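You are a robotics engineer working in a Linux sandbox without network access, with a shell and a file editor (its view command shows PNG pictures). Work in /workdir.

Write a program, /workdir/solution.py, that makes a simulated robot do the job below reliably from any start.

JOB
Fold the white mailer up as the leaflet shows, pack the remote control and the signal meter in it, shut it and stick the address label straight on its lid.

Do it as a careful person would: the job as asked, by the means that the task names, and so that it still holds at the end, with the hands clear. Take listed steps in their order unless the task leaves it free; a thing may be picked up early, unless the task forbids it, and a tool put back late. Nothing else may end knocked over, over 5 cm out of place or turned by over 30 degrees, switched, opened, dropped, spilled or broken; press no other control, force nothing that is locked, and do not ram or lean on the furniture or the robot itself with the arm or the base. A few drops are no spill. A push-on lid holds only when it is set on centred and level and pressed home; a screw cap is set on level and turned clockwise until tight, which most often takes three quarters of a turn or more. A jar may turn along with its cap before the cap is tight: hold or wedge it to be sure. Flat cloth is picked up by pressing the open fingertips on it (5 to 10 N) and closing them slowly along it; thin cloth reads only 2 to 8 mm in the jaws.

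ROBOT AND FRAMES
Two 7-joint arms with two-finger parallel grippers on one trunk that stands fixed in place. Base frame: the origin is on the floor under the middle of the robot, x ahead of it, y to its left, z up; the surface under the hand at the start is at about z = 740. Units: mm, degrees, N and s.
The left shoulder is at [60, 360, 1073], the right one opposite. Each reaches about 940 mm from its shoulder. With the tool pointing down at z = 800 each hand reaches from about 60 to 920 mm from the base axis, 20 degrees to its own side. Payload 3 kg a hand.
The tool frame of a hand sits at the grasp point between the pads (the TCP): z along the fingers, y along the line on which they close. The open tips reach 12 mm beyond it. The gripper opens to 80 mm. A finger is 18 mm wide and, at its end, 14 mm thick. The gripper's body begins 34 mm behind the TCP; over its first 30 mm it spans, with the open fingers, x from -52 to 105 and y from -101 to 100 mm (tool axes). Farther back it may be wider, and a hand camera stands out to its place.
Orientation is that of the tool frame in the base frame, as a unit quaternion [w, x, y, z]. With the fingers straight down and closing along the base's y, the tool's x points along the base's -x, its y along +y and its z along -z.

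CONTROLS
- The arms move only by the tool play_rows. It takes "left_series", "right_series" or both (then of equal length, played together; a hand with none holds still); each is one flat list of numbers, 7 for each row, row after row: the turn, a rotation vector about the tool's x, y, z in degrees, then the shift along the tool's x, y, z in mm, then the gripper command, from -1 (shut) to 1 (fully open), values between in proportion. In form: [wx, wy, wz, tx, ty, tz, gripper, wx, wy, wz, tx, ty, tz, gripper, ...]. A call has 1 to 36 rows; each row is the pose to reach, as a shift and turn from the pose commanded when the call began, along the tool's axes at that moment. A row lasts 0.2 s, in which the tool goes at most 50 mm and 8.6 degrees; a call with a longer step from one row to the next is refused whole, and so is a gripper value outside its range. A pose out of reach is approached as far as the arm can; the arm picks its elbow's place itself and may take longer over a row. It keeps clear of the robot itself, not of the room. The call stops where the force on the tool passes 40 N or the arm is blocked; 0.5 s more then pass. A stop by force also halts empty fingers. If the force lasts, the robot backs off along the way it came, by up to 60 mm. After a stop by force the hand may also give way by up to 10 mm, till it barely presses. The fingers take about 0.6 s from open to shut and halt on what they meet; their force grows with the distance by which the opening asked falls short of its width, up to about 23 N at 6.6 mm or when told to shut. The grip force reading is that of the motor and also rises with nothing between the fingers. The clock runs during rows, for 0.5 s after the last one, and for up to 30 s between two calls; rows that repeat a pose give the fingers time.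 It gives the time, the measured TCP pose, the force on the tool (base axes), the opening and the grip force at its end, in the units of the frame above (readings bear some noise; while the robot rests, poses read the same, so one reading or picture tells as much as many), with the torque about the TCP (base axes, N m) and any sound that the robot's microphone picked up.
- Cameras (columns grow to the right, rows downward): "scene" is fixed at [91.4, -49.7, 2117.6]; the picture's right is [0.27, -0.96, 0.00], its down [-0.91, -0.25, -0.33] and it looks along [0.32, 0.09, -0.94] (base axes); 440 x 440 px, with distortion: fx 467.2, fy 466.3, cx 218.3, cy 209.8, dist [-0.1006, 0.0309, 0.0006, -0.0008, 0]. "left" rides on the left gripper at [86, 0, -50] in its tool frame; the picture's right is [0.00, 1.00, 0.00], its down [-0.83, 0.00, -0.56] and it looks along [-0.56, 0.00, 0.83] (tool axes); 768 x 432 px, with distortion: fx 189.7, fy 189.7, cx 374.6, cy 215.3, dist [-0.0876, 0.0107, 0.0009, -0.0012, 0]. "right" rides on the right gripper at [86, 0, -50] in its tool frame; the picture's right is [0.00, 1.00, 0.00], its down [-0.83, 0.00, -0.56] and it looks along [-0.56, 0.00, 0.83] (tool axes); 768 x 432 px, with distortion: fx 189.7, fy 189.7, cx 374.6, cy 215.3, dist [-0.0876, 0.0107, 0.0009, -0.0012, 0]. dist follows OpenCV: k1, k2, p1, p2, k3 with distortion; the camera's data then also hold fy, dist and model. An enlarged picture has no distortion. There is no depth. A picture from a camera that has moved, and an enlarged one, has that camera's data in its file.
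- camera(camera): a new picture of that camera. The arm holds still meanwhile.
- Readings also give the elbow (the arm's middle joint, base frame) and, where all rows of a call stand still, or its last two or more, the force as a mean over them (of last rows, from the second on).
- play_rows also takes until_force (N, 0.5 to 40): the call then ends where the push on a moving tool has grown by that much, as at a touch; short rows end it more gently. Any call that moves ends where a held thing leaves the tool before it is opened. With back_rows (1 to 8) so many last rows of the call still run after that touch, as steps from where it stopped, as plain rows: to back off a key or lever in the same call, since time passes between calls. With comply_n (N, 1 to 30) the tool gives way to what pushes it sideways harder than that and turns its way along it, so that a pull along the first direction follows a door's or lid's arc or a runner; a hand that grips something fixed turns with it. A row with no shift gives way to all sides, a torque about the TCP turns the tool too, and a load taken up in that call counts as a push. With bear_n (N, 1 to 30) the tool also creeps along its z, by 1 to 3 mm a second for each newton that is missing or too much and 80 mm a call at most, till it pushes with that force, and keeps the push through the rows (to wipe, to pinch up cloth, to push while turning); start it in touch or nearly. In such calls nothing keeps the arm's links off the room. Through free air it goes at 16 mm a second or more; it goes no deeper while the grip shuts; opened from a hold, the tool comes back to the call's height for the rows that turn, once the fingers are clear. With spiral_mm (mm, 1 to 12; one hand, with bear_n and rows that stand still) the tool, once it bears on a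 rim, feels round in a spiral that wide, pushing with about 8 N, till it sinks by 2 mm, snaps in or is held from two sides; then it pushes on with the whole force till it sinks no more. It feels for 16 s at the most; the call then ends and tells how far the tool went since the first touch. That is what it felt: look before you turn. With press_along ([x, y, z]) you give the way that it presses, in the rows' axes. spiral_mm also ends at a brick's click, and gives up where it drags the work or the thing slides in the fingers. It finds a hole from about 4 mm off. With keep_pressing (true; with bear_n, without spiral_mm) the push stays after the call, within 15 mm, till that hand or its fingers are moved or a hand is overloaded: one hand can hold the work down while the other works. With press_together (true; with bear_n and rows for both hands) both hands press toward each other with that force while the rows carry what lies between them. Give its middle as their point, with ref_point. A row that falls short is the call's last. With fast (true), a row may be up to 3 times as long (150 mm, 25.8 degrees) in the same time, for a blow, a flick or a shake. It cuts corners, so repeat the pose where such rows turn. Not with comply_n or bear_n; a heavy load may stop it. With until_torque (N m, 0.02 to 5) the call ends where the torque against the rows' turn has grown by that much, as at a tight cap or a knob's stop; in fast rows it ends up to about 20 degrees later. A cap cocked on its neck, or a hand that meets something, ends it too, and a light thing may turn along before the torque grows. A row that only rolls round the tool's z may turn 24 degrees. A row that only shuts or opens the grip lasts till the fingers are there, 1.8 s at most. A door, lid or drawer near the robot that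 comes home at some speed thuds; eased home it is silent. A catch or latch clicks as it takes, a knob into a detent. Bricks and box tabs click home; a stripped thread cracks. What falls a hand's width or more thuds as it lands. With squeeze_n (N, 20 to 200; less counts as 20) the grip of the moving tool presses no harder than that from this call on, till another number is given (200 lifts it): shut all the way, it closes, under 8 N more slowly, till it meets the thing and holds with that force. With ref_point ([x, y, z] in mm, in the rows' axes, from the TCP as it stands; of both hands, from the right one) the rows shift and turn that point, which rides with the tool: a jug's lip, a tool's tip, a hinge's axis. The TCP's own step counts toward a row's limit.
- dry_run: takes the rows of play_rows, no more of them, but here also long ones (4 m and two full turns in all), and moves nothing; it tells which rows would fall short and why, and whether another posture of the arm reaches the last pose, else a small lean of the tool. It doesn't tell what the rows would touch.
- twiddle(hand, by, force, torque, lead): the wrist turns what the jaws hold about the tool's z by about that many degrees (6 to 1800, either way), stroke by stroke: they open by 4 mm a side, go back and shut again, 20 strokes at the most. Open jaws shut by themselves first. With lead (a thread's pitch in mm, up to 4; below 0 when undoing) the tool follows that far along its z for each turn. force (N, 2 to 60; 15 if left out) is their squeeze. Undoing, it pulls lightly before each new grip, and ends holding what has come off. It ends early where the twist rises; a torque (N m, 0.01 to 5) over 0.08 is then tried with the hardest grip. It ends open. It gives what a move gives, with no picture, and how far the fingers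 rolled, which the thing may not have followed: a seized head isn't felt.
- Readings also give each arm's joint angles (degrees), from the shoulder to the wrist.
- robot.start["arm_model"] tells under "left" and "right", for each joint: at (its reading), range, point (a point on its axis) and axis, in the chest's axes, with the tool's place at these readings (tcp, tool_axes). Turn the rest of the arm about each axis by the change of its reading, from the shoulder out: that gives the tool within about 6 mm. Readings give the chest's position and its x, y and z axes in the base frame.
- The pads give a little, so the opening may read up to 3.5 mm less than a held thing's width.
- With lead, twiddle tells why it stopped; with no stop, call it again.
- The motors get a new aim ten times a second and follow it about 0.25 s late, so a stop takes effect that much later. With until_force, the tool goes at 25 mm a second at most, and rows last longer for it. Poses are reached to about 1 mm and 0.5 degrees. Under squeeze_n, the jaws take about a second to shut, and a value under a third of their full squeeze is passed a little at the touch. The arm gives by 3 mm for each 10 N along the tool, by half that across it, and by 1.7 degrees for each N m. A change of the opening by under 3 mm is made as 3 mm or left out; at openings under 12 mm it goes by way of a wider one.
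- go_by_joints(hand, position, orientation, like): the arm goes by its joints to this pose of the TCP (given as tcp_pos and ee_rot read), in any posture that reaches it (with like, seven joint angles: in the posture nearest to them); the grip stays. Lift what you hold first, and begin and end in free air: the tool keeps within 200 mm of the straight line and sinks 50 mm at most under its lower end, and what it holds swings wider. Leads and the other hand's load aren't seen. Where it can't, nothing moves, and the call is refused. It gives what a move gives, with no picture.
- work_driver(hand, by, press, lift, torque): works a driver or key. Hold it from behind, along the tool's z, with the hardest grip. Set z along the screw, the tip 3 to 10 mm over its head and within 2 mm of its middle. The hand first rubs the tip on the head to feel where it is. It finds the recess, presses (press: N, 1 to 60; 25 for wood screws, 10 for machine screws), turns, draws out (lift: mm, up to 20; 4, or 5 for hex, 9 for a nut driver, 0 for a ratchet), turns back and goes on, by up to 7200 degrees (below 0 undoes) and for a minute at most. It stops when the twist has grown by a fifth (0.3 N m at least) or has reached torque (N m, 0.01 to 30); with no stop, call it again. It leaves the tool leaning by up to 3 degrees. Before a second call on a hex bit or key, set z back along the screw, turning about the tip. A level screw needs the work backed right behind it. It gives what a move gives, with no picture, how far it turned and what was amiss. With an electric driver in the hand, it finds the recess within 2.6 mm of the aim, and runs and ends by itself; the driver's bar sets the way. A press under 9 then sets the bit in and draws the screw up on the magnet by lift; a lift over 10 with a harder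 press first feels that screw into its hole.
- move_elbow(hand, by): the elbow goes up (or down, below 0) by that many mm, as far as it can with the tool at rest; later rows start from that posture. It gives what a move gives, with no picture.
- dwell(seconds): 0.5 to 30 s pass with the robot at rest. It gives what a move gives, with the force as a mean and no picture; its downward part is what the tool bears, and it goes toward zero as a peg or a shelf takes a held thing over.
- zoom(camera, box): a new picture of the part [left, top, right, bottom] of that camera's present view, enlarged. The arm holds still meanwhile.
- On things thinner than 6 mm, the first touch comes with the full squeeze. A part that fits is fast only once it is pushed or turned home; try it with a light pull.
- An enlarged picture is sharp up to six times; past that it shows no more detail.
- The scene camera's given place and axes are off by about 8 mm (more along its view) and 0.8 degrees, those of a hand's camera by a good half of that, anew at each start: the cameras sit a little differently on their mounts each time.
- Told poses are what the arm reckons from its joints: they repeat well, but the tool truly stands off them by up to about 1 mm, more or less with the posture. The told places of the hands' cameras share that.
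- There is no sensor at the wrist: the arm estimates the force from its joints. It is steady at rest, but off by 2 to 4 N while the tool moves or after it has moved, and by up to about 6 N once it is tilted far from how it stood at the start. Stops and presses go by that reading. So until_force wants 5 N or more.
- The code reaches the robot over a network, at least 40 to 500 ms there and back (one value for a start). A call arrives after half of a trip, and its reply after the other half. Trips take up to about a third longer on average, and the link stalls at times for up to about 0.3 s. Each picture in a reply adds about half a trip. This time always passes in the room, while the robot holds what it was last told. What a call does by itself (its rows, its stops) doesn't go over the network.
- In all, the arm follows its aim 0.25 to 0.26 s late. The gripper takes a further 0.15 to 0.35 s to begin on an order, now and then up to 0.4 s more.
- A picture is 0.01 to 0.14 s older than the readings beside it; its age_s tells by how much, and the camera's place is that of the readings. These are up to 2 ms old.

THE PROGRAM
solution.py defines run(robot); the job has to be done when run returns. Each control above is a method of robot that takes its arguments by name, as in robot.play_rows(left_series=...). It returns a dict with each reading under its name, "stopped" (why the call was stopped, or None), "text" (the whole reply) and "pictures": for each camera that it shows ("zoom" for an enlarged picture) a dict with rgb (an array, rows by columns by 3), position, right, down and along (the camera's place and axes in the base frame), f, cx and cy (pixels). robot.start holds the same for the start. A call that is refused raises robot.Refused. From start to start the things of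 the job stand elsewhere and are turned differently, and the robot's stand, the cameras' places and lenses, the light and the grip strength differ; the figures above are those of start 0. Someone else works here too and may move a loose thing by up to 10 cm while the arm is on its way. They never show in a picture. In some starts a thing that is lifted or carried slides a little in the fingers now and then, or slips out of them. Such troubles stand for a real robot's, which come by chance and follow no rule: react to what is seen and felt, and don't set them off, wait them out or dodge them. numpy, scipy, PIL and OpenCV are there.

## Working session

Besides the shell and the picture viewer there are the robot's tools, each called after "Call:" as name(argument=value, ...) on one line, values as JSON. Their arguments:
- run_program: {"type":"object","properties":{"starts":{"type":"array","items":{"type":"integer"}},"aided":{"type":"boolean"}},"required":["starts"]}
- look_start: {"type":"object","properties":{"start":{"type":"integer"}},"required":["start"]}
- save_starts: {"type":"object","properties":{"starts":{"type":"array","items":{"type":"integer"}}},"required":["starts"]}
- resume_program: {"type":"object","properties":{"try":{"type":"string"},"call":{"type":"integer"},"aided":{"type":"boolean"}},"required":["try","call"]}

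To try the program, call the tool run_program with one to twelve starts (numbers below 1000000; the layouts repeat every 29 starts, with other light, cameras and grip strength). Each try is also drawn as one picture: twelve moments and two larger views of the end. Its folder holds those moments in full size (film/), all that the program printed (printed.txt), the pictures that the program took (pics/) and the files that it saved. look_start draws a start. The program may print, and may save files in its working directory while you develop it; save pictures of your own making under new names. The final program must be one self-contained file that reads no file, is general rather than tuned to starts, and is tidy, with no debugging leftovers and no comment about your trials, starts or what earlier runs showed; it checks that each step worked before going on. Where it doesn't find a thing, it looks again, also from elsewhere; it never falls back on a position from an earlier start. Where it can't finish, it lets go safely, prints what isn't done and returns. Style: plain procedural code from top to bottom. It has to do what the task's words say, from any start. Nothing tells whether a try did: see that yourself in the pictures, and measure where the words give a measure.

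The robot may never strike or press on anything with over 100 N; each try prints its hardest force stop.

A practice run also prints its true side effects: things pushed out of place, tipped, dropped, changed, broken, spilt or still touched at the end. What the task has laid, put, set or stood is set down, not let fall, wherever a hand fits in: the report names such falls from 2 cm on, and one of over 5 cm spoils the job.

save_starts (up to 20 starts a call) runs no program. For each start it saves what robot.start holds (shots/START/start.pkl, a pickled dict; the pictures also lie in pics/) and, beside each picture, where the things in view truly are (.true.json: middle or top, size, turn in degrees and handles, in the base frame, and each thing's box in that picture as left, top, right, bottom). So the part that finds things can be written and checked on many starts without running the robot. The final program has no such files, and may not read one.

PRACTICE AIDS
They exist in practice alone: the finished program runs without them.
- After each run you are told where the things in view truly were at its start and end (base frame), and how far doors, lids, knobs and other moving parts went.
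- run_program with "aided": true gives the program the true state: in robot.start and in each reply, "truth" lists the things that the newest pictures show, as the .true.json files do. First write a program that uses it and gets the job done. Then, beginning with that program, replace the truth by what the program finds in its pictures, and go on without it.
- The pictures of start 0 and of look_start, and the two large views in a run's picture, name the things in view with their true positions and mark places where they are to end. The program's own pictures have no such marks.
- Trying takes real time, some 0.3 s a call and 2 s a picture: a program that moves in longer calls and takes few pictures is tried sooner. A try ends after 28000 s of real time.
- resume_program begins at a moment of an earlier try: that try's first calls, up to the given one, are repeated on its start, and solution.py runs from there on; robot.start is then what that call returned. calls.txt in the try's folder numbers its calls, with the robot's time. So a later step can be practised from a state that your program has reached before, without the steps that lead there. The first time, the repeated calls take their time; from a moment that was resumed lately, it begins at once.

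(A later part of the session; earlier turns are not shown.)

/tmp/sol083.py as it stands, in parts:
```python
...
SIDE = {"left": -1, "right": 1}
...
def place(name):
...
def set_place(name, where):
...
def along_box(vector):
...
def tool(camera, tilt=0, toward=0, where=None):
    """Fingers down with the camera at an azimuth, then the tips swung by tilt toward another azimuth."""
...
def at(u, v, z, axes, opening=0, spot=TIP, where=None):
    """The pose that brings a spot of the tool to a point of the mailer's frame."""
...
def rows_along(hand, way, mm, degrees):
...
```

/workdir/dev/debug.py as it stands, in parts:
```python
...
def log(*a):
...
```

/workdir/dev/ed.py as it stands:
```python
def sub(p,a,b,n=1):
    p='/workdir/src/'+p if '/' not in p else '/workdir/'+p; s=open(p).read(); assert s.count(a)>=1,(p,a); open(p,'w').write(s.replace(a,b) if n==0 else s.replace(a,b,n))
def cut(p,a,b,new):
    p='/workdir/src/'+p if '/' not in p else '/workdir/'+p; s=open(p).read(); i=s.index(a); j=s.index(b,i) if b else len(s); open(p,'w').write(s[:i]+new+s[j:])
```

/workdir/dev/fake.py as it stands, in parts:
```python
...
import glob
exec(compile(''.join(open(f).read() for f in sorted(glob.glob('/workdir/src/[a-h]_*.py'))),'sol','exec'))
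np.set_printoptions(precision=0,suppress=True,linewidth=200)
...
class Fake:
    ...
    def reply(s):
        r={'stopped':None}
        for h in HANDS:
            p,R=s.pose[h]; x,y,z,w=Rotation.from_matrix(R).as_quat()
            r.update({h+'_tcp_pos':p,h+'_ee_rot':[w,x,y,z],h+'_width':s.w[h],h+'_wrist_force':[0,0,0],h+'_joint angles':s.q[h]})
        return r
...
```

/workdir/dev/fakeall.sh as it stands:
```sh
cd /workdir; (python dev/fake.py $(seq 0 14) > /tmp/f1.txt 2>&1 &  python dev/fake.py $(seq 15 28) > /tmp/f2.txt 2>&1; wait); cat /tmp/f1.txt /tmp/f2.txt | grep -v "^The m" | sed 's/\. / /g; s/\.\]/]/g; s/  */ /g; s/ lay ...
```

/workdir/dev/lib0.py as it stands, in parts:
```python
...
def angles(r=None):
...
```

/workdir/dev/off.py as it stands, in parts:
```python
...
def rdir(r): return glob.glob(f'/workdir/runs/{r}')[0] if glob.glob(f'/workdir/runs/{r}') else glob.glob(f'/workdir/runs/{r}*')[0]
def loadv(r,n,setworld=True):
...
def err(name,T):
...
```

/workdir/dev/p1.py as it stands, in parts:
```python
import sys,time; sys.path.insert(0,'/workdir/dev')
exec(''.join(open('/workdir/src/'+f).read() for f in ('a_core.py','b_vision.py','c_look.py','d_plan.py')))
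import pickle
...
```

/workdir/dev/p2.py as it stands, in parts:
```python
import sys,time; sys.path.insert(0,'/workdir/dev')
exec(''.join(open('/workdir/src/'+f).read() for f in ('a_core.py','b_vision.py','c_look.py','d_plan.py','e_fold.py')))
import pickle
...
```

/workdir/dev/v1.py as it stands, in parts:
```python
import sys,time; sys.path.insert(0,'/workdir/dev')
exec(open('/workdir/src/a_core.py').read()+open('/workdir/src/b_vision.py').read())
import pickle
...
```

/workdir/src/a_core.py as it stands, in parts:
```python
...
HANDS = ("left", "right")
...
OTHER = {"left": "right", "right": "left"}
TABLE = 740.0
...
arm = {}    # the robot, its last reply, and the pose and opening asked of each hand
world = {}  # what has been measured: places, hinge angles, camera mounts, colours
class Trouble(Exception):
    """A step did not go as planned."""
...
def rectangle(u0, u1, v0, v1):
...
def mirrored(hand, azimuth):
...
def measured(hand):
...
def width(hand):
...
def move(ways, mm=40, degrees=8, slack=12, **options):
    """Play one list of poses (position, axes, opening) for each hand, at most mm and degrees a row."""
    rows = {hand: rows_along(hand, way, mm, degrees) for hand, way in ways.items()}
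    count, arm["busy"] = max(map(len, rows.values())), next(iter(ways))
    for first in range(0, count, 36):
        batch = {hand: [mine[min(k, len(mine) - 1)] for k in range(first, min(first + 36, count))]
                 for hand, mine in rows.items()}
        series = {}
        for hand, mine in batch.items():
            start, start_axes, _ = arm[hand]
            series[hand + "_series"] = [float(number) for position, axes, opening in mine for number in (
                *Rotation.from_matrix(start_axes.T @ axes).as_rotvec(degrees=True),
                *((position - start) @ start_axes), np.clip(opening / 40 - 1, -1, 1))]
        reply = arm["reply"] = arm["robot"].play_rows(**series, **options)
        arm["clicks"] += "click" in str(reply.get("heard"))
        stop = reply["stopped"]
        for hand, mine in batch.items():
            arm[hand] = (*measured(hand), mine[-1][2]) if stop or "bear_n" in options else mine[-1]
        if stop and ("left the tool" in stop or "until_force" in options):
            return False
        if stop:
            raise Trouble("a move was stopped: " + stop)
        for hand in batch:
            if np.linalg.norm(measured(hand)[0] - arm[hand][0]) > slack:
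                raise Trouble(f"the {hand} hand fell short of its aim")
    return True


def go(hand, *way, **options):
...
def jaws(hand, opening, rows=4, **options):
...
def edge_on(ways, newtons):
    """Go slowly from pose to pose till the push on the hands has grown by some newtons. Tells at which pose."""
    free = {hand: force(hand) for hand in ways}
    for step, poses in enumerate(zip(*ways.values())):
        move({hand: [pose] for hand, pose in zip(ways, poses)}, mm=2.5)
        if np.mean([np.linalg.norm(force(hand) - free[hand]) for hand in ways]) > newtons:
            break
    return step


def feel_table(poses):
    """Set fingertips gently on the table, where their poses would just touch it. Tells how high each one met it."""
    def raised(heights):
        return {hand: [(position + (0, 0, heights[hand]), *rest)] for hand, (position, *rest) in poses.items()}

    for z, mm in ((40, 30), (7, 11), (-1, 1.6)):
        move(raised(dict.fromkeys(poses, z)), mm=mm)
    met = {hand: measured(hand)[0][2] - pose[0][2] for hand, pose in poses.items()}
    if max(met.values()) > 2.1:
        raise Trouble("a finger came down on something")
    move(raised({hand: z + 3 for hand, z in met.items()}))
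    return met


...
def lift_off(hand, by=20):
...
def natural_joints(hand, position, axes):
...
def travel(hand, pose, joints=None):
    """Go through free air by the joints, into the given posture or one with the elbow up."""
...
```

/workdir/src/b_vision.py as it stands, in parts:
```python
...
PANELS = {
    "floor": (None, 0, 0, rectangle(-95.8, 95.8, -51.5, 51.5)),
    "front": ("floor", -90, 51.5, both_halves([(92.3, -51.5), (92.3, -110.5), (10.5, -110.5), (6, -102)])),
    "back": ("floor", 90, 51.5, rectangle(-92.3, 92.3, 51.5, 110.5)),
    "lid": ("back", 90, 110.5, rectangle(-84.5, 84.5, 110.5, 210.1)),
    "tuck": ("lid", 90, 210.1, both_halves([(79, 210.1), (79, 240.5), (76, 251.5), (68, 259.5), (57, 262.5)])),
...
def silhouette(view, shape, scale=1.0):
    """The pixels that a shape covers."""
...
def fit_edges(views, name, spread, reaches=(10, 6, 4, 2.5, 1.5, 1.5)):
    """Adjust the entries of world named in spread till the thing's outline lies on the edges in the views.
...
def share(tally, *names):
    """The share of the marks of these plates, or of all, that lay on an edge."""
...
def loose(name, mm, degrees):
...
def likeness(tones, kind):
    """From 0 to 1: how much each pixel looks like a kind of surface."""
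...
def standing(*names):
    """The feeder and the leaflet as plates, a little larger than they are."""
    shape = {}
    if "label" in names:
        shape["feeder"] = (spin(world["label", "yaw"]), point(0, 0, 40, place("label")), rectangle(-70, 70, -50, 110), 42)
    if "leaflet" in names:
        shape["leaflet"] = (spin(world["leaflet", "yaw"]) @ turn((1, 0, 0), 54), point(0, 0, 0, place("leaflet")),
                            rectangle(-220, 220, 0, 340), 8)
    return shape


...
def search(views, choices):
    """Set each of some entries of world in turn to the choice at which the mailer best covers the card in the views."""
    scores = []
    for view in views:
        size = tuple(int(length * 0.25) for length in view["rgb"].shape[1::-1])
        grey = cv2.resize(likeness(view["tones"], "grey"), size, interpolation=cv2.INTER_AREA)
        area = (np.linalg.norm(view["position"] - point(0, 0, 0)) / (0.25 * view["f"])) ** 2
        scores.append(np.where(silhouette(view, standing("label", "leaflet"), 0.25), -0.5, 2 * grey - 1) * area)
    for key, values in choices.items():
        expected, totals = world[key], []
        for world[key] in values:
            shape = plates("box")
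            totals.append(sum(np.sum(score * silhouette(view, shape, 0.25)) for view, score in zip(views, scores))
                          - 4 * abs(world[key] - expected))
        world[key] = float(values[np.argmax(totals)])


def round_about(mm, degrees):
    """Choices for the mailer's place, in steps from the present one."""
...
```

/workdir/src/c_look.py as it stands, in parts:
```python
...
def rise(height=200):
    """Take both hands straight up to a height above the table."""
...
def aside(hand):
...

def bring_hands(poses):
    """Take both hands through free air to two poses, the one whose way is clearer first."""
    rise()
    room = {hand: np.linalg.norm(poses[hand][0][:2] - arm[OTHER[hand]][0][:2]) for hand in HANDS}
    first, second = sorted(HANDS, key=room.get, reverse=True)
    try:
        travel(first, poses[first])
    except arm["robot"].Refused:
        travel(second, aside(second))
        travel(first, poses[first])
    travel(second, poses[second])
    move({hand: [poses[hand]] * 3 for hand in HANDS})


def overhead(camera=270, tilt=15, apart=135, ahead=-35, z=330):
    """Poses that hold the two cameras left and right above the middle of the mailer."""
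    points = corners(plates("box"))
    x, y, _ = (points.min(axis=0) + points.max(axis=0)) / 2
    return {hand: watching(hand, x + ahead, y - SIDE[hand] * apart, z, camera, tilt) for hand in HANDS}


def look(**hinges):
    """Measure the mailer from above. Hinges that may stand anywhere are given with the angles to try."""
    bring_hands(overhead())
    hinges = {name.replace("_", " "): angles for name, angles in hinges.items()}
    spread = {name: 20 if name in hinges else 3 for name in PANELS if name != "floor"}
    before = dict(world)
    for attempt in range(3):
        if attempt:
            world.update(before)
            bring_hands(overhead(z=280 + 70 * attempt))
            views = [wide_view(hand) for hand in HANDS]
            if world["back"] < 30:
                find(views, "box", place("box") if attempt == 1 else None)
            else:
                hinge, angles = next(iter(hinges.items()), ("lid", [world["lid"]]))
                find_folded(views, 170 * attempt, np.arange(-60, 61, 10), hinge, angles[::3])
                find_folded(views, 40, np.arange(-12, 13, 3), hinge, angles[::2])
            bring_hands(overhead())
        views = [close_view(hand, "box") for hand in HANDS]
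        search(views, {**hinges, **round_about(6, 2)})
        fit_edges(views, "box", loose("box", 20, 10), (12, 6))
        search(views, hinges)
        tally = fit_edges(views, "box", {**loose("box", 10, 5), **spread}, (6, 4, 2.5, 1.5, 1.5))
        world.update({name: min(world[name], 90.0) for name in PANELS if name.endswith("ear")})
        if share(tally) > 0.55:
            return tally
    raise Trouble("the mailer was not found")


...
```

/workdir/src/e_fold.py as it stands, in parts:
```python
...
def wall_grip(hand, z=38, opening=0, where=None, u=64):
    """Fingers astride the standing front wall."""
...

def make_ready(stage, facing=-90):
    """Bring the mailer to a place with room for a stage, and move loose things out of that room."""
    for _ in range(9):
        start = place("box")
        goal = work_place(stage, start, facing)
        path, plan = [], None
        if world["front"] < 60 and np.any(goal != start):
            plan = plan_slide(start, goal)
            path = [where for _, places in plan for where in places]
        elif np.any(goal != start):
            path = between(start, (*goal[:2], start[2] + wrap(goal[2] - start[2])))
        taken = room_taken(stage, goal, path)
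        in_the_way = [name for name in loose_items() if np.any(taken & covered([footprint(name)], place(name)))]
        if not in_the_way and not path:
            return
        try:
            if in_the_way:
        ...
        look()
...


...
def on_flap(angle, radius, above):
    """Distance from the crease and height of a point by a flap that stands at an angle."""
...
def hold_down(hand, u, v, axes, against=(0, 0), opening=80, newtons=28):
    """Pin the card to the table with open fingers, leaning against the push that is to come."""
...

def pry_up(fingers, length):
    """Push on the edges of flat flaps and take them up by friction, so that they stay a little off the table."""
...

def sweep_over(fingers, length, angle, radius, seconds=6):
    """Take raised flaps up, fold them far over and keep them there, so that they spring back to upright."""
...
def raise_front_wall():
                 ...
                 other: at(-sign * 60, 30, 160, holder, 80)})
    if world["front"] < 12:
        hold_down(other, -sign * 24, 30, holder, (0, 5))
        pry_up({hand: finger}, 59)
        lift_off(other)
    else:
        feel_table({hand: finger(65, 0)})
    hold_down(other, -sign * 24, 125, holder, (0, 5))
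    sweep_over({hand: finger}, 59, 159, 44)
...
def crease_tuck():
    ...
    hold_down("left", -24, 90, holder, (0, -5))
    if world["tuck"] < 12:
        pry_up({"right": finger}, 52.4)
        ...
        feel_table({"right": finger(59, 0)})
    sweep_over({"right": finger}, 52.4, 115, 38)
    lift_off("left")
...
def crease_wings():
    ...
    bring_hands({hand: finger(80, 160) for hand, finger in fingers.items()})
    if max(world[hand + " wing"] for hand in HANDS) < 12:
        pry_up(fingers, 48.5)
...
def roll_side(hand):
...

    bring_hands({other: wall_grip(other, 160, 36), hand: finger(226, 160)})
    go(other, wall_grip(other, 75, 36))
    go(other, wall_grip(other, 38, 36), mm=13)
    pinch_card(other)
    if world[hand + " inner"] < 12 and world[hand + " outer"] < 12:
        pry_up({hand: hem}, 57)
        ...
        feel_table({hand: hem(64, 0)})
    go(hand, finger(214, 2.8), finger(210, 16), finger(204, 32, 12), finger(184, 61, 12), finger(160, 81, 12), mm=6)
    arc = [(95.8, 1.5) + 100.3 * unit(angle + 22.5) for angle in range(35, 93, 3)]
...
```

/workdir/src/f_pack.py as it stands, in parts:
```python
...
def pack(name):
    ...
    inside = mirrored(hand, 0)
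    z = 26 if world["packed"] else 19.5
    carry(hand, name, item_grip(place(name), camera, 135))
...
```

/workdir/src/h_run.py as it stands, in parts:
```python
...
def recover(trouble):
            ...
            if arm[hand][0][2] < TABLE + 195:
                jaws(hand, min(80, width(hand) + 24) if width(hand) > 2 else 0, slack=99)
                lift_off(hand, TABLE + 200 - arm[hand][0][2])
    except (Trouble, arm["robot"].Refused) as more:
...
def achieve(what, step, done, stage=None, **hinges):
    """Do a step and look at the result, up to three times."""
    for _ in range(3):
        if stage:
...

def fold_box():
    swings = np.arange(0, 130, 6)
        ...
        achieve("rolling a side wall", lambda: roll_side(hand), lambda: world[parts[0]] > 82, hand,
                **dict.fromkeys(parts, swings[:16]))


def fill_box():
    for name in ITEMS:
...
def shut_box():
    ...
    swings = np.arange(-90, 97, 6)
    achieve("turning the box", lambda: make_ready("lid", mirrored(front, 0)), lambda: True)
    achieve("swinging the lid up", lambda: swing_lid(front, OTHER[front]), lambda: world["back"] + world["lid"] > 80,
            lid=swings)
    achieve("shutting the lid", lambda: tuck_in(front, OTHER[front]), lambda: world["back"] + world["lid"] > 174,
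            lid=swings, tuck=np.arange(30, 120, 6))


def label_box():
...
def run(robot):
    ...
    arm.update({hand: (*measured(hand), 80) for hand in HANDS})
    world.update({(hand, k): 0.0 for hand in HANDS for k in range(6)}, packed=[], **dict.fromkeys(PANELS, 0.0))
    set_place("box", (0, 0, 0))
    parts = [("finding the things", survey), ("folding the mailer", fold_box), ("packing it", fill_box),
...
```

```bash
cd /workdir && python - <<'E'
exec(open('dev/ed.py').read())
sub('a_core.py','''            arm[hand] = (*measured(hand), mine[-1][2]) if stop or "bear_n" in options else mine[-1]
''','''            astray = stop or "bear_n" in options or f"{hand} hand out of reach" in reply["text"]
            arm[hand] = (*measured(hand), mine[-1][2]) if astray else mine[-1]
''')
sub('a_core.py','''        move({hand: [pose] for hand, pose in zip(ways, poses)}, mm=2.5)''','''        move({hand: [pose] for hand, pose in zip(ways, poses)}, mm=2.5, slack=25)''')
sub('a_core.py','''    for z, mm in ((40, 30), (7, 11), (-1, 1.6)):
        move(raised(dict.fromkeys(poses, z)), mm=mm)
''','''    for z, mm in ((40, 30), (6, 11)):
        move(raised(dict.fromkeys(poses, z)), mm=mm)
    move(raised(dict.fromkeys(poses, -1)), mm=1.2, until_force=30)
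''')
cut('e_fold.py','def pry_up(','def sweep_over(','''def pry_up(fingers, length, angles):
    """Push on the edges of flaps and take them up by friction, so that they stay a little off the table."""
    def edge(hand, radius, part, sink=0):
        distance, z = on_flap(np.interp(part, (0, 1), (np.clip(angles[hand] - 5, 0, 25), 51)), radius, -0.5)
        return fingers[hand](distance, table[hand] + z - sink)

    def through(*spots):
        return {hand: [edge(hand, *spot) for spot in spots] for hand in fingers}

    table = feel_table({hand: finger(length + 6, 0) for hand, finger in fingers.items()})
    if min(angles.values()) > 13:
        return
    move(through((length + 5, 0), (length + 2, 0)), mm=2.5)
    radius = length - edge_on(through(*[(length - step, 0, 0.3 + 0.2 * step) for step in range(7)]), 8.5)
    move(through(*[(radius, part) for part in np.linspace(0.06, 1, 13)]), mm=9)
    if min(np.linalg.norm(measured(hand)[0] - arm[hand][0]) for hand in fingers) < 1.5:
        raise Trouble("a flap slipped off the finger")
    move({hand: [edge(hand, length + 6, 1), *[finger(length + 6, table[hand] + z) for z in (0.6 * length, 8, 2)]]
          for hand, finger in fingers.items()}, mm=12)


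''')
cut('e_fold.py','''    if world["front"] < 12:''','''    hold_down(other, -sign * 24, 125''','''    hold_down(other, -sign * 24, 30, holder, (0, 5))
    pry_up({hand: finger}, 59, {hand: world["front"]})
    lift_off(other)
''')
cut('e_fold.py','''    if world["tuck"] < 12:''','''    sweep_over({"right"''','''    pry_up({"right": finger}, 52.4, {"right": world["tuck"]})
''')
cut('e_fold.py','''    if max(world[hand + " wing"]''','''    sweep_over(fingers''','''    pry_up(fingers, 48.5, {hand: world[hand + " wing"] for hand in HANDS})
''')
cut('e_fold.py','''    if world[hand + " inner"] < 12''','''    go(hand, finger(214, 2.8)''','''    pry_up({hand: hem}, 57, {hand: world[hand + " inner"] + world[hand + " outer"]})
''')
sub('e_fold.py','''    bring_hands({other: wall_grip(other, 160, 36), hand: finger(226, 160)})
''','''    over_wall = wall_grip(other, 125, 36)
    elbow_out = np.add(natural_joints(other, *over_wall[:2]), (-80, 25, 75, 15, 10, -30, 0))
    bring_hands({other: over_wall, hand: finger(226, 160)}, {other: elbow_out})
''')
cut('c_look.py','def bring_hands(','def overhead(','''def bring_hands(poses, postures=None):
    """Take both hands through free air to two poses, the one whose way is clearer first."""
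    rise()
    room = {hand: np.linalg.norm(poses[hand][0][:2] - arm[OTHER[hand]][0][:2]) for hand in HANDS}
    first, second = sorted(HANDS, key=room.get, reverse=True)
    postures = postures or {}
    try:
        travel(first, poses[first], postures.get(first))
    except arm["robot"].Refused:
        travel(second, aside(second))
        travel(first, poses[first], postures.get(first))
    travel(second, poses[second], postures.get(second))
    move({hand: [poses[hand]] * 3 for hand in HANDS})


''')
sub('c_look.py','''    spread = {name: 20 if name in hinges else 3 for name in PANELS if name != "floor"}''','''    spread = {name: 20 if name in hinges else 3 for name in PANELS if name in hinges or name not in world["fast"]}''')
sub('b_vision.py','''        scores.append(np.where(silhouette(view, standing("label", "leaflet"), 0.25), -0.5, 2 * grey - 1) * area)''','''        card = cv2.resize(likeness(view["tones"], "card"), size, interpolation=cv2.INTER_AREA)
        grey = np.where(silhouette(view, standing("floor"), 0.25), card, grey)
        scores.append(np.where(silhouette(view, standing("label", "leaflet"), 0.25), -0.5, 2 * grey - 1) * area)''')
sub('b_vision.py','''    """The feeder and the leaflet as plates, a little larger than they are."""
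    shape = {}
''','''    """The feeder and the leaflet as plates, a little larger than they are, and the drop in front of the table."""
    shape = {}
    if "floor" in names:
        shape["floor"] = (np.eye(3), np.array([world["edge"] + 8, 0, TABLE]), rectangle(-300, 0, -700, 700), 0)
''')
sub('f_pack.py','''    z = 26 if world["packed"] else 19.5''','''    z = 31 if world["packed"] else 19.5''')
sub('h_run.py','''                jaws(hand, min(80, width(hand) + 24) if width(hand) > 2 else 0, slack=99)
''','''                if width(hand) > arm[hand][2] + 2:
                    jaws(hand, width(hand) + (24 if width(hand) < 30 else 6), slack=99)
''')
sub('h_run.py','''    """Do a step and look at the result, up to three times."""
    for _ in range(3):''','''    """Do a step and look at the result, up to four times."""
    for _ in range(4):''')
sub('h_run.py','''                **dict.fromkeys(parts, swings[:16]))

''','''                **dict.fromkeys(parts, swings[:16]))
        fasten("front", "back", hand + " front ear", hand + " back ear", *parts)

''')
sub('h_run.py','''def fold_box():''','''def fasten(*hinges):
    """Note hinges that are now held square."""
    world["fast"] = world["fast"] + hinges
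    world.update(dict.fromkeys(hinges, 90.0))


def fold_box():''')
sub('h_run.py','''    achieve("turning the box", lambda: make_ready("lid", mirrored(front, 0)), lambda: True)
''','''    achieve("turning the box", lambda: make_ready("lid", mirrored(front, 0)), lambda: True)
''')
sub('h_run.py','''            lid=swings, tuck=np.arange(30, 120, 6))
''','''            lid=swings, tuck=np.arange(30, 120, 6))
    fasten("lid", "tuck", "left wing", "right wing")
''')
sub('h_run.py','''packed=[], **dict.fromkeys(PANELS, 0.0))''','''**dict.fromkeys(PANELS, 0.0))
    world.update(packed=[], fast=("floor",))''')
E
cat > /tmp/v.py <<'E'
exec(open('/workdir/dev/off.py').read())
import re
def relook(run,ns,hinges,fast):
    views=[loadv(run,n) for n in ns]; T=views[1]['truth']
    world['fast']=('floor',); fasten(*fast)
    spread = {name: 20 if name in hinges else 3 for name in PANELS if name in hinges or name not in world["fast"]}
    search(views, {**hinges, **round_about(6, 2)})
    a=[round(world[k]) for k in hinges]
    fit_edges(views, "box", loose("box", 20, 10), (12, 6))
    e=err('box',T)
    search(views, hinges)
    tally = fit_edges(views, "box", {**loose("box", 10, 5), **spread}, (6, 4, 2.5, 1.5, 1.5))
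    print(run,ns,'edge',world['edge'],a,e,err('box',T),{k:round(world[k]) for k in hinges},round(share(tally),2))
    return views
fast=[k for k in PANELS if k not in('floor','lid','tuck') and 'wing' not in k]
H=dict(lid=np.arange(-90,97,6),tuck=np.arange(30,120,6))
for run in ('083_start17','083_start2'):
    ns=[int(m) for m in re.findall(r'\[(\d+) \d+s\] == look',open(rdir(run)+'/log.txt').read().split('step 9')[1])]
    for n in ns: relook(run,(n-1,n),H,fast)
E
python /tmp/v.py
```

```text
083_start17 (370, 371) edge 340.0 [-78, 72] [-0.7  3.5 -0.5] [-0.7  3.1 -0.5] {'lid': -79, 'tuck': 70} 0.93
083_start17 (396, 397) edge 340.0 [-78, 72] [-1.   2.8 -0.5] [-1.1  2.3 -0.6] {'lid': -79, 'tuck': 68} 0.96
083_start17 (413, 414) edge 340.0 [-84, 72] [ 0.5  0.8 -0.6] [ 0.5  1.  -0.5] {'lid': -81, 'tuck': 67} 0.86
083_start17 (418, 419) edge 340.0 [-84, 72] [ 0.4  0.8 -0.4] [ 0.4  1.1 -0.5] {'lid': -80, 'tuck': 67} 0.85
083_start17 (441, 442) edge 340.0 [18, 60] [ 1.1  0.8 -0.5] [ 0.7  0.2 -0.8] {'lid': 12, 'tuck': 65} 0.87
083_start17 (459, 460) edge 340.0 [90, 90] [ 1.  -0.2 -0.1] [ 1.   0.2 -0.1] {'lid': 117, 'tuck': 90} 0.74
083_start17 (477, 478) edge 340.0 [90, 90] [ 0.5 -0.5 -0.2] [ 0.5 -0.2 -0.2] {'lid': 112, 'tuck': 90} 0.82
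083_start17 (495, 496) edge 340.0 [90, 90] [ 0.8 -0.1 -0.2] [ 0.8  0.2 -0.2] {'lid': 114, 'tuck': 90} 0.8
083_start2 (359, 360) edge 388.0 [-78, 78] [-0.3  2.8 -0.6] [-0.4  2.6 -0.6] {'lid': -79, 'tuck': 71} 0.87
083_start2 (384, 385) edge 388.0 [-78, 78] [0.2 1.6 0.3] [0.2 1.4 0.3] {'lid': -80, 'tuck': 70} 0.93
083_start2 (401, 402) edge 388.0 [-84, 72] [-0.5  0.1 -0.4] [-0.4  0.5 -0.3] {'lid': -81, 'tuck': 69} 0.87
083_start2 (406, 407) edge 388.0 [-84, 72] [-0.5 -0.1 -0.3] [-0.5  0.5 -0.3] {'lid': -81, 'tuck': 69} 0.86
083_start2 (429, 430) edge 388.0 [18, 60] [-0.7  5.5 -0.6] [-0.6 -0.5  0.2] {'lid': 12, 'tuck': 66} 0.88
083_start2 (447, 448) edge 388.0 [90, 90] [-0.4 -1.1  0.2] [-0.4 -1.2  0.1] {'lid': 93, 'tuck': 90} 0.76
083_start2 (479, 480) edge 388.0 [90, 102] [ 0.2 -1.4 -0. ] [ 0.3 -1.5 -0.1] {'lid': 91, 'tuck': 102} 0.73
083_start2 (511, 512) edge 388.0 [90, 102] [ 0.1 -0.5 -0. ] [ 0.1 -0.7 -0.1] {'lid': 89, 'tuck': 103} 0.8
```

```bash
cd /workdir && python - <<'E'
exec(open('dev/ed.py').read())
sub('h_run.py','''fasten("front", "back", hand''','''fasten("back", hand''')
sub('c_look.py','''if name.endswith("ear")})''','''if name.endswith(("ear", "lid"))})''')
E
cat > /tmp/x.py <<'E'
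def probe(hand, way, mm=2):
    rows = rows_along(hand, way, mm, 8)[:36]
    start, start_axes, _ = arm[hand]
    s = [float(n) for p, a, o in rows for n in (*Rotation.from_matrix(start_axes.T @ a).as_rotvec(degrees=True), *((p - start) @ start_axes), np.clip(o / 40 - 1, -1, 1))]
    r = arm["robot"]._r.dry_run(**{hand + "_series": s})
    log("   probe", r["text"][:50].replace("\n", " "))

def experiment():
    global TABLE
    TABLE = 742.0
    for (x, y, yaw, hand) in ((442, 80, -90, "right"), (400, 120, -100, "right"), (400, 120, -80, "right"), (480, 190, -90, "right"), (400, -60, -90, "right"), (600, 20, -90, "right"),
                         (442, 20, -90, "left"), (400, -60, -90, "left"), (400, 120, -90, "left"), (520, 190, -90, "left")):
        set_place("box", (x, y, yaw))
        log("#### place", x, y, yaw, hand)
        other, sign = OTHER[hand], SIDE[hand]
        def finger(u, z, opening=0, v=-30, tilt=0, inner=False):
            across = sign * (1 if inner else -1) * np.sign(along_box(tool(270)[:, 1])[0]) * (opening / 2 + 13)
            return at(sign * u, v, z, tool(270, tilt, mirrored(hand, 180)), opening, (0, across, 12))
        over_wall = wall_grip(other, 125, 36)
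        elbow_out = np.add(natural_joints(other, *over_wall[:2]), (-80, 25, 75, 15, 10, -30, 0))
        try:
            bring_hands({other: over_wall, hand: finger(190, 160)}, {other: elbow_out})
            go(other, wall_grip(other, 75, 36))
            go(other, wall_grip(other, 38, 3), slack=99, mm=13)
            go(hand, finger(100, 93, 12), finger(54, 93, 12), finger(54, 93, 12, tilt=35), slack=99)
            go(hand, finger(44, 60, 12), finger(44, 70, 12), slack=99)
            probe(hand, [finger(-26, 70, 12)], 2)
        except Exception as e:
            log("EXC", e)
        for h in HANDS:
            arm[h] = (*measured(h), 30)
E
python mk.py resume=083_start6:7 call=0 exp=/tmp/x.py joints=1 keep=0
```

```text
083_start6 call 0
```

Call:
run_program(starts=[6], aided=true)

```text
start 6: the program ran to its end; ended at 145 s after 89 calls; force stops 0; side effects: none; picture: runs/086_start6/film.png
truly, at the start (base frame, mm): white mailer middle [563.0, 106.0, 741.0], turned 57.0 degrees; remote control middle [354.0, 369.0, 748.0], turned 37.0 degrees; white mailer inside top [560.0, 108.0, 743.0], turned 57.0 degrees; signal meter middle [561.0, 431.0, 748.0], turned -84.0 degrees; address label middle [608.0, -239.0, 815.0], turned -93.0 degrees; white mailer right lid wing middle [486.0, 282.0, 741.0], turned to 0.0 degrees (shut 90.0, open 0.0); white mailer left inner wall middle [460.0, -54.0, 741.0], turned to 0.0 degrees (shut 90.0, open 0.0); white mailer left wall top middle [477.0, -27.0, 741.0], turned to 0.0 degrees (shut 90.0, open 0.0); white mailer left outer wall middle [495.0, 0.0, 741.0], turned to 0.0 degrees (shut 90.0, open 0.0); white mailer left back ear middle [434.0, 52.0, 741.0], turned to 0.0 degrees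 (shut 90.0, open 0.0); white mailer right back ear middle [559.0, 245.0, 741.0], turned to 0.0 degrees (shut 90.0, open 0.0); white mailer left lid wing middle [371.0, 104.0, 741.0], turned to 0.0 degrees (shut 90.0, open 0.0); white mailer left front ear middle [568.0, -34.0, 741.0], turned to -0.0 degrees (shut 90.0, open 0.0); white mailer tuck flap middle [365.0, 234.0, 741.0], turned to -0.0 degrees (shut 90.0, open 0.0); white mailer lid middle [429.0, 193.0, 741.0], turned to -0.0 degrees (shut 90.0, open 0.0); white mailer right inner wall middle [667.0, 265.0, 741.0], turned to 0.0 degrees (shut 90.0, open 0.0)
truly, at the end (base frame, mm): white mailer middle [563.0, 106.0, 741.0], turned 57.0 degrees; remote control middle [354.0, 369.0, 748.0], turned 37.0 degrees; white mailer inside top [560.0, 108.0, 743.0], turned 57.0 degrees; signal meter middle [561.0, 431.0, 748.0], turned -84.0 degrees; address label middle [608.0, -239.0, 815.0], turned -93.0 degrees; white mailer back wall middle [495.0, 150.0, 741.0], turned to -0.0 degrees (shut 90.0, open 0.0); white mailer right lid wing middle [486.0, 282.0, 741.0], turned to 0.0 degrees (shut 90.0, open 0.0); white mailer left back ear middle [434.0, 52.0, 741.0], turned to 0.0 degrees (shut 90.0, open 0.0); white mailer lid middle [429.0, 193.0, 741.0], turned to -0.0 degrees (shut 90.0, open 0.0); white mailer right back ear middle [559.0, 245.0, 741.0], turned to 0.0 degrees (shut 90.0, open 0.0); white mailer left lid wing middle [371.0, 104.0, 741.0], turned to 0.0 degrees (shut 90.0, open 0.0); white mailer left outer wall middle [495.0, 0.0, 741.0], turned to 0.0 degrees (shut 90.0, open 0.0); white mailer tuck flap middle [365.0, 234.0, 741.0], turned to -0.0 degrees (shut 90.0, open 0.0); white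 mailer left wall top middle [477.0, -27.0, 741.0], turned to 0.0 degrees (shut 90.0, open 0.0); white mailer right outer wall middle [631.0, 211.0, 741.0], turned to -0.0 degrees (shut 90.0, open 0.0); white mailer right wall top middle [649.0, 239.0, 741.0], turned to 0.0 degrees (shut 90.0, open 0.0)
truly, parts that move: white mailer right lid wing turns from 90 (shut) to 0 (open) degrees: 0 at the start, 0 to 0 on the way, 0 at the end; white mailer left inner wall turns from 90 (shut) to 0 (open) degrees: 0 at the start, 0 to 0 on the way, 0 at the end; white mailer left wall top turns from 90 (shut) to 0 (open) degrees: 0 at the start, 0 to 0 on the way, 0 at the end; white mailer left outer wall turns from 90 (shut) to 0 (open) degrees: 0 at the start, 0 to 0 on the way, 0 at the end; white mailer left back ear turns from 90 (shut) to 0 (open) degrees: 0 at the start, 0 to 0 on the way, 0 at the end; white mailer right back ear turns from 90 (shut) to 0 (open) degrees: 0 at the start, 0 to 0 on the way, 0 at the end; white mailer left lid wing turns from 90 (shut) to 0 (open) degrees: 0 at the start, 0 to 0 on the way, 0 at the end; white mailer left front ear turns from 90 (shut) to 0 (open) degrees: -0 at the start, -0 to -0 on the way, -0 at the end
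step 0 calls 79 t 145.0
```

```bash
cd /workdir && grep -v "play bring_hands\|go_b.*\[-\?20[0-9]" runs/086_start6/log.txt | grep -v "rise.*w[0-9.]* q[^S]*$" | sed 's/  */ /g; s/F\[[^]]*\]//; s/play experiment:[0-9]*//' | grep -v " 7[45]\.[0-9 ]*\]" | cut -c1-200
```

```text
[0 0s] #### place 442 80 -90 right
[2 5s] go_b bring_hands:712 | l [-63.9 -53. 125. ]  w80.0 q[-80 16 104 163 2 14 -68] 
[5 9s]  | l [-64.1 -52.9 37.2]  w3.1 q[-24 23 48 160 5 -3 -74] 
[6 12s]  | r [ 68.7 -30.7 82.5]  w12.0 q[-19 37 64 144 48 -5 -16] 
[7 15s]  | r [ 62.8 -30.2 69.5]  w12.0 q[ 52 20 -4 134 4 26 44] 
[7 15s] probe right hand would fall short: row 29, 30, 31, 32, 3
[7 15s] #### place 400 120 -100 right
[10 22s] go_b bring_hands:712 | l [-63.7 -53.4 124.7]  w30.1 q[ -5 -13 35 165 54 31 -119] 
[13 26s]  | l [-63.9 -52.9 38.5]  w2.2 q[ -5 12 36 160 67 11 -136] 
[14 27s]  | r [ 79. -29.9 92.4]  w12.0 q[ 40 16 13 136 -8 28 69] SHORT r row 5 (row 5: the arm would meet the other arm; short by 6.0 mm and 0.0 degrees) 
[15 28s]  | r [ 78. -29.9 91.3]  w12.0 q[ 40 16 13 136 -8 28 69] SHORT r row 1 (row 1: the arm would meet the other arm; short by 35.0 mm and 0.0 degrees) 
[15 28s] probe right hand would fall short: row 2, 3, 4, 5, 6, 7,
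[15 28s] #### place 400 120 -80 right
[18 33s] go_b bring_hands:712 | l [-59.6 -46.4 124.7]  w30.2 q[ 9 -14 30 168 65 20 -101] 
[21 36s]  | l [-63.9 -52.5 38.2]  w2.4 q[ 12 12 28 157 106 6 -146] 
[22 38s]  | r [ 81.5 -29.8 92.5]  w12.0 q[ 38 17 12 135 -7 29 46] SHORT r row 5 (row 5: the arm would meet the other arm; short by 9.0 mm and 0.0 degrees) 
[23 39s]  | r [ 80.4 -29.8 89.9]  w12.0 q[ 38 17 12 135 -7 28 46] SHORT r row 1 (row 1: the arm would meet the other arm; short by 34.0 mm and 0.0 degrees) 
[23 39s] probe right hand would fall short: row 2, 3, 4, 5, 6, 7,
[23 39s] #### place 480 190 -90 right
[25 45s] go_b bring_hands:708 | l [-64.2 -52.7 125. ]  w30.4 q[-97 20 101 162 -6 21 -80] 
[29 50s]  | l [-64.1 -52.9 37.1]  w2.8 q[-49 24 51 160 -6 5 -84] 
[30 54s]  | r [ 68.4 -30.8 82.4]  w12.0 q[ 5 39 46 127 27 0 11] 
[31 56s]  | r [ 62.6 -29.7 69.9]  w12.0 q[ 53 33 -2 110 2 36 50] 
[31 56s] probe right hand would fall short: row 28, 29, 30, 31, 3
[31 56s] #### place 400 -60 -90 right
[34 64s] go_b bring_hands:712 | l [-64.1 -53.3 124.9]  w29.8 q[-28 14 74 155 -1 9 -46] 
[37 67s]  | l [-63.6 -53.1 37.9]  w3.4 q[ 10 25 33 152 -9 -5 -42] 
[38 70s]  | r [ 69.4 -29.5 82.8]  w12.0 q[ -8 6 40 157 91 26 -56] 
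[39 72s]  | r [ 62.9 -29.9 70.1]  w12.0 q[ 29 7 7 157 -3 16 40] 
[39 72s] probe right hand would fall short: row 29, 30, 31, 32, 3
[39 72s] #### place 600 20 -90 right
[42 78s] go_b bring_hands:712 | l [-63.9 -52.5 125.3]  w30.4 q[-26 27 51 131 -9 25 -61] 
[45 81s]  | l [-64.2 -53.1 37.3]  w2.8 q[-14 38 37 129 -17 15 -58] 
[46 84s]  | r [ 69.8 -30. 82.1]  w12.0 q[ -9 33 38 124 42 19 -17] 
[47 86s]  | r [ 63.4 -30.4 69.4]  w12.0 q[ 33 30 -1 116 1 34 31] 
[47 86s] probe right hand would fall short: row 28, 29, 30, 31, 3
[47 86s] #### place 442 20 -90 left
[50 93s] go_b bring_hands:712 | r [ 64.6 -52.8 125.5]  w30.0 q[-38 15 76 154 0 11 -55] 
[53 97s]  | r [ 63.5 -53.2 38.1]  w2.0 q[ -2 26 36 151 -9 -2 -51] 
[54 99s]  | l [-70.3 -29.4 82.3]  w12.0 q[-34 27 68 150 72 6 -43] 
[55 101s]  | l [-63.3 -30.1 69.4]  w12.0 q[ 35 13 3 147 -2 20 39] 
[55 101s] probe left hand would fall short: row 29, 30, 31, 32, 33
[55 101s] #### place 400 -60 -90 left
[57 104s] go_b bring_hands:708 | r [ 64. -52.9 124.9]  w30.0 q[-81 20 107 168 -14 10 -51] 
[61 109s]  | r [ 63.8 -52.5 38. ]  w2.0 q[-20 22 47 165 -4 -8 -62] 
[62 112s]  | l [-68.8 -30.8 82. ]  w12.0 q[-27 39 70 154 35 -12 -5] 
[63 115s]  | l [-63.1 -30.2 69.9]  w12.0 q[ 48 15 1 142 -1 22 50] 
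[63 115s] probe left hand would fall short: row 29, 30, 31, 32, 33
[63 115s] #### place 400 120 -90 left
[66 123s] go_b bring_hands:712 | r [ 63.7 -52.8 125.3]  w30.0 q[ -4 16 54 146 -6 11 -36] 
[69 126s]  | r [ 64.1 -53. 37.5]  w2.0 q[ 20 28 27 143 -17 -1 -30] 
[70 129s]  | l [-68.9 -30.1 82.4]  w12.0 q[ -8 1 30 161 85 32 -58] 
[71 131s]  | l [-63.5 -30.3 69.2]  w12.0 q[ 16 3 13 164 -3 14 32] 
[71 131s] probe left hand would fall short: row 29, 30, 31, 32, 33
[71 131s] #### place 520 190 -90 left
[74 137s] go_b bring_hands:712 | r [ 64.3 -52.2 124.7]  w30.0 q[ 10 32 38 119 -15 23 -36] 
[77 141s]  | r [ 64.5 -53. 37.3]  w2.0 q[ 17 42 30 117 -20 15 -33] 
[78 143s]  | l [-69.4 -30. 82.1]  w12.0 q[-17 13 22 145 60 36 -50] 
[79 145s]  | l [-63.4 -30. 69.4]  w12.0 q[ 15 12 -1 148 1 20 14] 
[79 145s] probe left hand would fall short: row 29, 30, 31, 32, 33
[79 145s] END cpu 0.644185751
```

```bash
cd /workdir && python - <<'E'
exec(open('dev/ed.py').read())
sub('e_fold.py','(-80, 25, 75, 15, 10, -30, 0)','(-105, 28, 100, 15, 0, -30, 0)')
sub('dev/fake.py',"""'/workdir/src/[a-h]_*.py'))),'sol'""","""'/workdir/src/[a-h]_*.py'))).replace('for hand in fingers) < 1.5','for hand in fingers) < -1').replace('7.5 < width(hand) < 12','True'),'sol'""")
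sub('dev/fake.py',"r={'stopped':None}","r={'stopped':None,'text':'','heard':'click'}")
sub('dev/fake.py',"_d=drag\n","""_r=roll_side
def roll_side(h): fake.notes['ROLL'+h[0]]=place('box'); _r(h)
_d=drag
""")
E
time bash dev/fakeall.sh 2>&1 | cut -c1-330
```

```text
0 t=917 park meter=[636 408 -94] [430 48 -100] raise_back_wall:arms=3 ROLLr=[ 430 48 -100] ROLLl=[ 430 48 -100] right (45, 0, -1)=1 [446 24 0] right (45, 0, 1)=1
1 t=962 [398 -24] [318 16] park remote=[ 444 392 -157] [446 16] raise_back_wall:arms=3 ROLLr=[446 16] ROLLl=[446 16] right (38, 15, -1)=2 [446 16 0] right (38, 15, 1)=2
2 t=885 [470 24] raise_back_wall:arms=3 ROLLr=[470 24] ROLLl=[470 24] right (36, 0, -1)=2 [518 24 0] right (36, 0, 1)=1
3 t=888 [470 64] raise_back_wall:arms=3 ROLLr=[470 64] ROLLl=[470 64] right (36, 0, -1)=2 [518 24 0] right (36, 0, 1)=1
4 t=912 [398 16] [446 16] raise_back_wall:arms=3 ROLLr=[446 16] ROLLl=[446 16] right (38, 15, -1)=2 [446 16 0] right (38, -15, 1)=2
5 t=951 [390 16] park meter=[620 392 -18] [446 16] raise_back_wall:arms=3 ROLLr=[446 16] ROLLl=[446 16] right (38, 15, -1)=2 [446 16 0] right (38, -15, 1)=1
6 t=976 [411 39 -25] [422 24] [342 24] [446 80] raise_back_wall:arms=3 ROLLr=[446 80] ROLLl=[446 80] right (36, 0, -1)=1 [438 32 0] right (36, 0, 1)=2
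7 t=929 [496 -21 -24] [430 16] raise_back_wall:arms=3 ROLLr=[430 16] ROLLl=[430 16] right (36, 0, -1)=2 [462 16 0] right (45, 0, 1)=2
8 t=966 [438 -16] park meter=[ 364 408 -119] [358 -8] [446 8] raise_back_wall:arms=3 ROLLr=[446 8] ROLLl=[446 8] right (38, 15, -1)=2 [446 8 0] right (38, -15, 1)=2
9 t=937 [454 32] [374 40] [446 48] raise_back_wall:arms=3 ROLLr=[446 48] ROLLl=[446 48] right (45, 0, 1)=2 [446 40 0]
10 t=885 [486 120] crease_tuck:reachr=17 survey:reachr=10 raise_back_wall:arms=3 ROLLr=[486 120] ROLLl=[486 120] right (36, 0, -1)=1 [534 40 -10] right (36, 0, 1)=1
11 t=913 [470 184 -100] [470 80 -100] raise_back_wall:arms=3 ROLLr=[ 470 80 -100] ROLLl=[ 470 80 -100] right (54, 0, -1)=1 [518 168 0] right (54, 0, 1)=2 press_label:arms=6
12 t=982 park remote=[476 392 21] [419 61 205] [398 32] [438 24] raise_back_wall:arms=3 ROLLr=[438 24] ROLLl=[438 24] right (38, -15, -1)=2 [446 40 360] right (38, -15, 1)=1
13 t=1088 park remote=[364 456 -83] park meter=[492 440 39] [472 152 158] [438 104] [358 128] [470 152 260] raise_back_wall:arms=3 [518 152 280] ROLLr=[518 152 280] [454 96] ROLLl=[454 96] left (54, 0, -1)=1 [454 240 180]
14 t=998 [398 -64] park meter=[556 392 -14] [318 -8] park remote=[380 392 159] [446 16] raise_back_wall:arms=3 ROLLr=[446 16] ROLLl=[446 16] right (41, -30, 1)=2 [446 16 0] right (38, -15, 1)=2
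15 t=1008 park meter=[556 392 -10] park remote=[380 376 176] [430 16] [350 16] [454 24] raise_back_wall:arms=3 ROLLr=[454 24] ROLLl=[454 24] left (45, 0, -1)=1 [454 40 180]
16 t=861 raise_back_wall:arms=3 ROLLr=[ 436 -111 -92] ROLLl=[ 436 -111 -92] right (38, 15, -1)=2 [470 8 0] right (38, -15, 1)=1
17 t=886 [430 16] raise_back_wall:arms=3 ROLLr=[430 16] ROLLl=[430 16] right (36, 0, -1)=2 [462 16 0] right (36, 0, 1)=2
18 t=932 [406 24] [334 16] [446 16] raise_back_wall:arms=3 ROLLr=[446 16] ROLLl=[446 16] right (38, 15, -1)=2 [446 16 0] right (38, -15, 1)=2
19 t=995 [414 -40] park remote=[508 376 182] [358 -24] park meter=[364 408 62] [446 16] raise_back_wall:arms=3 ROLLr=[446 16] ROLLl=[446 16] right (45, 0, -1)=2 [446 16 0] right (45, 0, 1)=1
20 t=1038 park remote=[ 412 456 -159] [411 69 -25] [422 40] [326 96] [438 120] raise_back_wall:arms=3 ROLLr=[438 120] ROLLl=[438 120] right (45, 0, 1)=2 [422 112 0]
21 t=897 [454 24] raise_back_wall:arms=3 ROLLr=[454 24] ROLLl=[454 24] right (45, 0, -1)=2 [486 24 360] right (45, 0, 1)=2
22 t=966 park meter=[460 392] [438 8] [350 16] [446 32] raise_back_wall:arms=3 ROLLr=[446 32] ROLLl=[446 32] right (45, 0, -1)=2 [446 32 0] right (45, 0, 1)=2
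23 t=1024 park meter=[604 408 104] [432 65 -25] [438 80] [350 112] [470 136] raise_back_wall:arms=3 [502 120 -80] ROLLr=[502 120 -80] ROLLl=[502 120 -80] left (54, 0, -1)=1 [470 208 -180]
24 t=928 [493 150 204] [438 96] raise_back_wall:arms=3 ROLLr=[438 96] ROLLl=[438 96] right (45, 0, 1)=2 [486 104 360]
25 t=973 park remote=[332 504] [414 32] [334 24] [446 64] raise_back_wall:arms=3 ROLLr=[446 64] ROLLl=[446 64] right (54, 0, 1)=2 [446 32 0]
26 t=1006 [411 1 205] [390 -8] [318 16] park meter=[476 392 -35] [430 56 280] raise_back_wall:arms=3 ROLLr=[430 56 280] ROLLl=[430 56 280] right (38, 15, 1)=1 [430 32 360] right (38, -15, 1)=1
27 t=949 [444 65 205] [398 24] [446 24] raise_back_wall:arms=3 ROLLr=[446 24] ROLLl=[446 24] right (36, 0, 1)=2 [446 24 360]
28 t=930 [458 80 206] [430 24 260] raise_back_wall:arms=3 ROLLr=[430 24 260] roll_side:reachr=20 survey:reachr=55 ROLLl=[430 24 260] right (36, 0, -1)=2 [454 24 360] right (36, 0, 1)=2
real	3m24.247s
user	5m48.174s
sys	0m52.628s
```

```bash
cd /workdir && python - <<'E'
exec(open('dev/ed.py').read())
sub('e_fold.py','''def make_ready(stage, facing=-90):
    """Bring the mailer to a place with room for a stage, and move loose things out of that room."""
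''','''def make_ready(stage):
    """Bring the mailer to a place with room for a stage, and move loose things out of that room."""
    facing = mirrored(world["front hand"], 0) if stage == "lid" else -90
''')
sub('h_run.py','''    achieve("turning the box", lambda: make_ready("lid", mirrored(front, 0)), lambda: True)
''','')
sub('h_run.py','''            lid=swings)
''','''            "lid", lid=swings)
''')
E
python mk.py; df -h /workdir | tail -1; du -sh runs
```

```text
/dev/vda        252G  2.4G   79G   3% /
801M	runs
```

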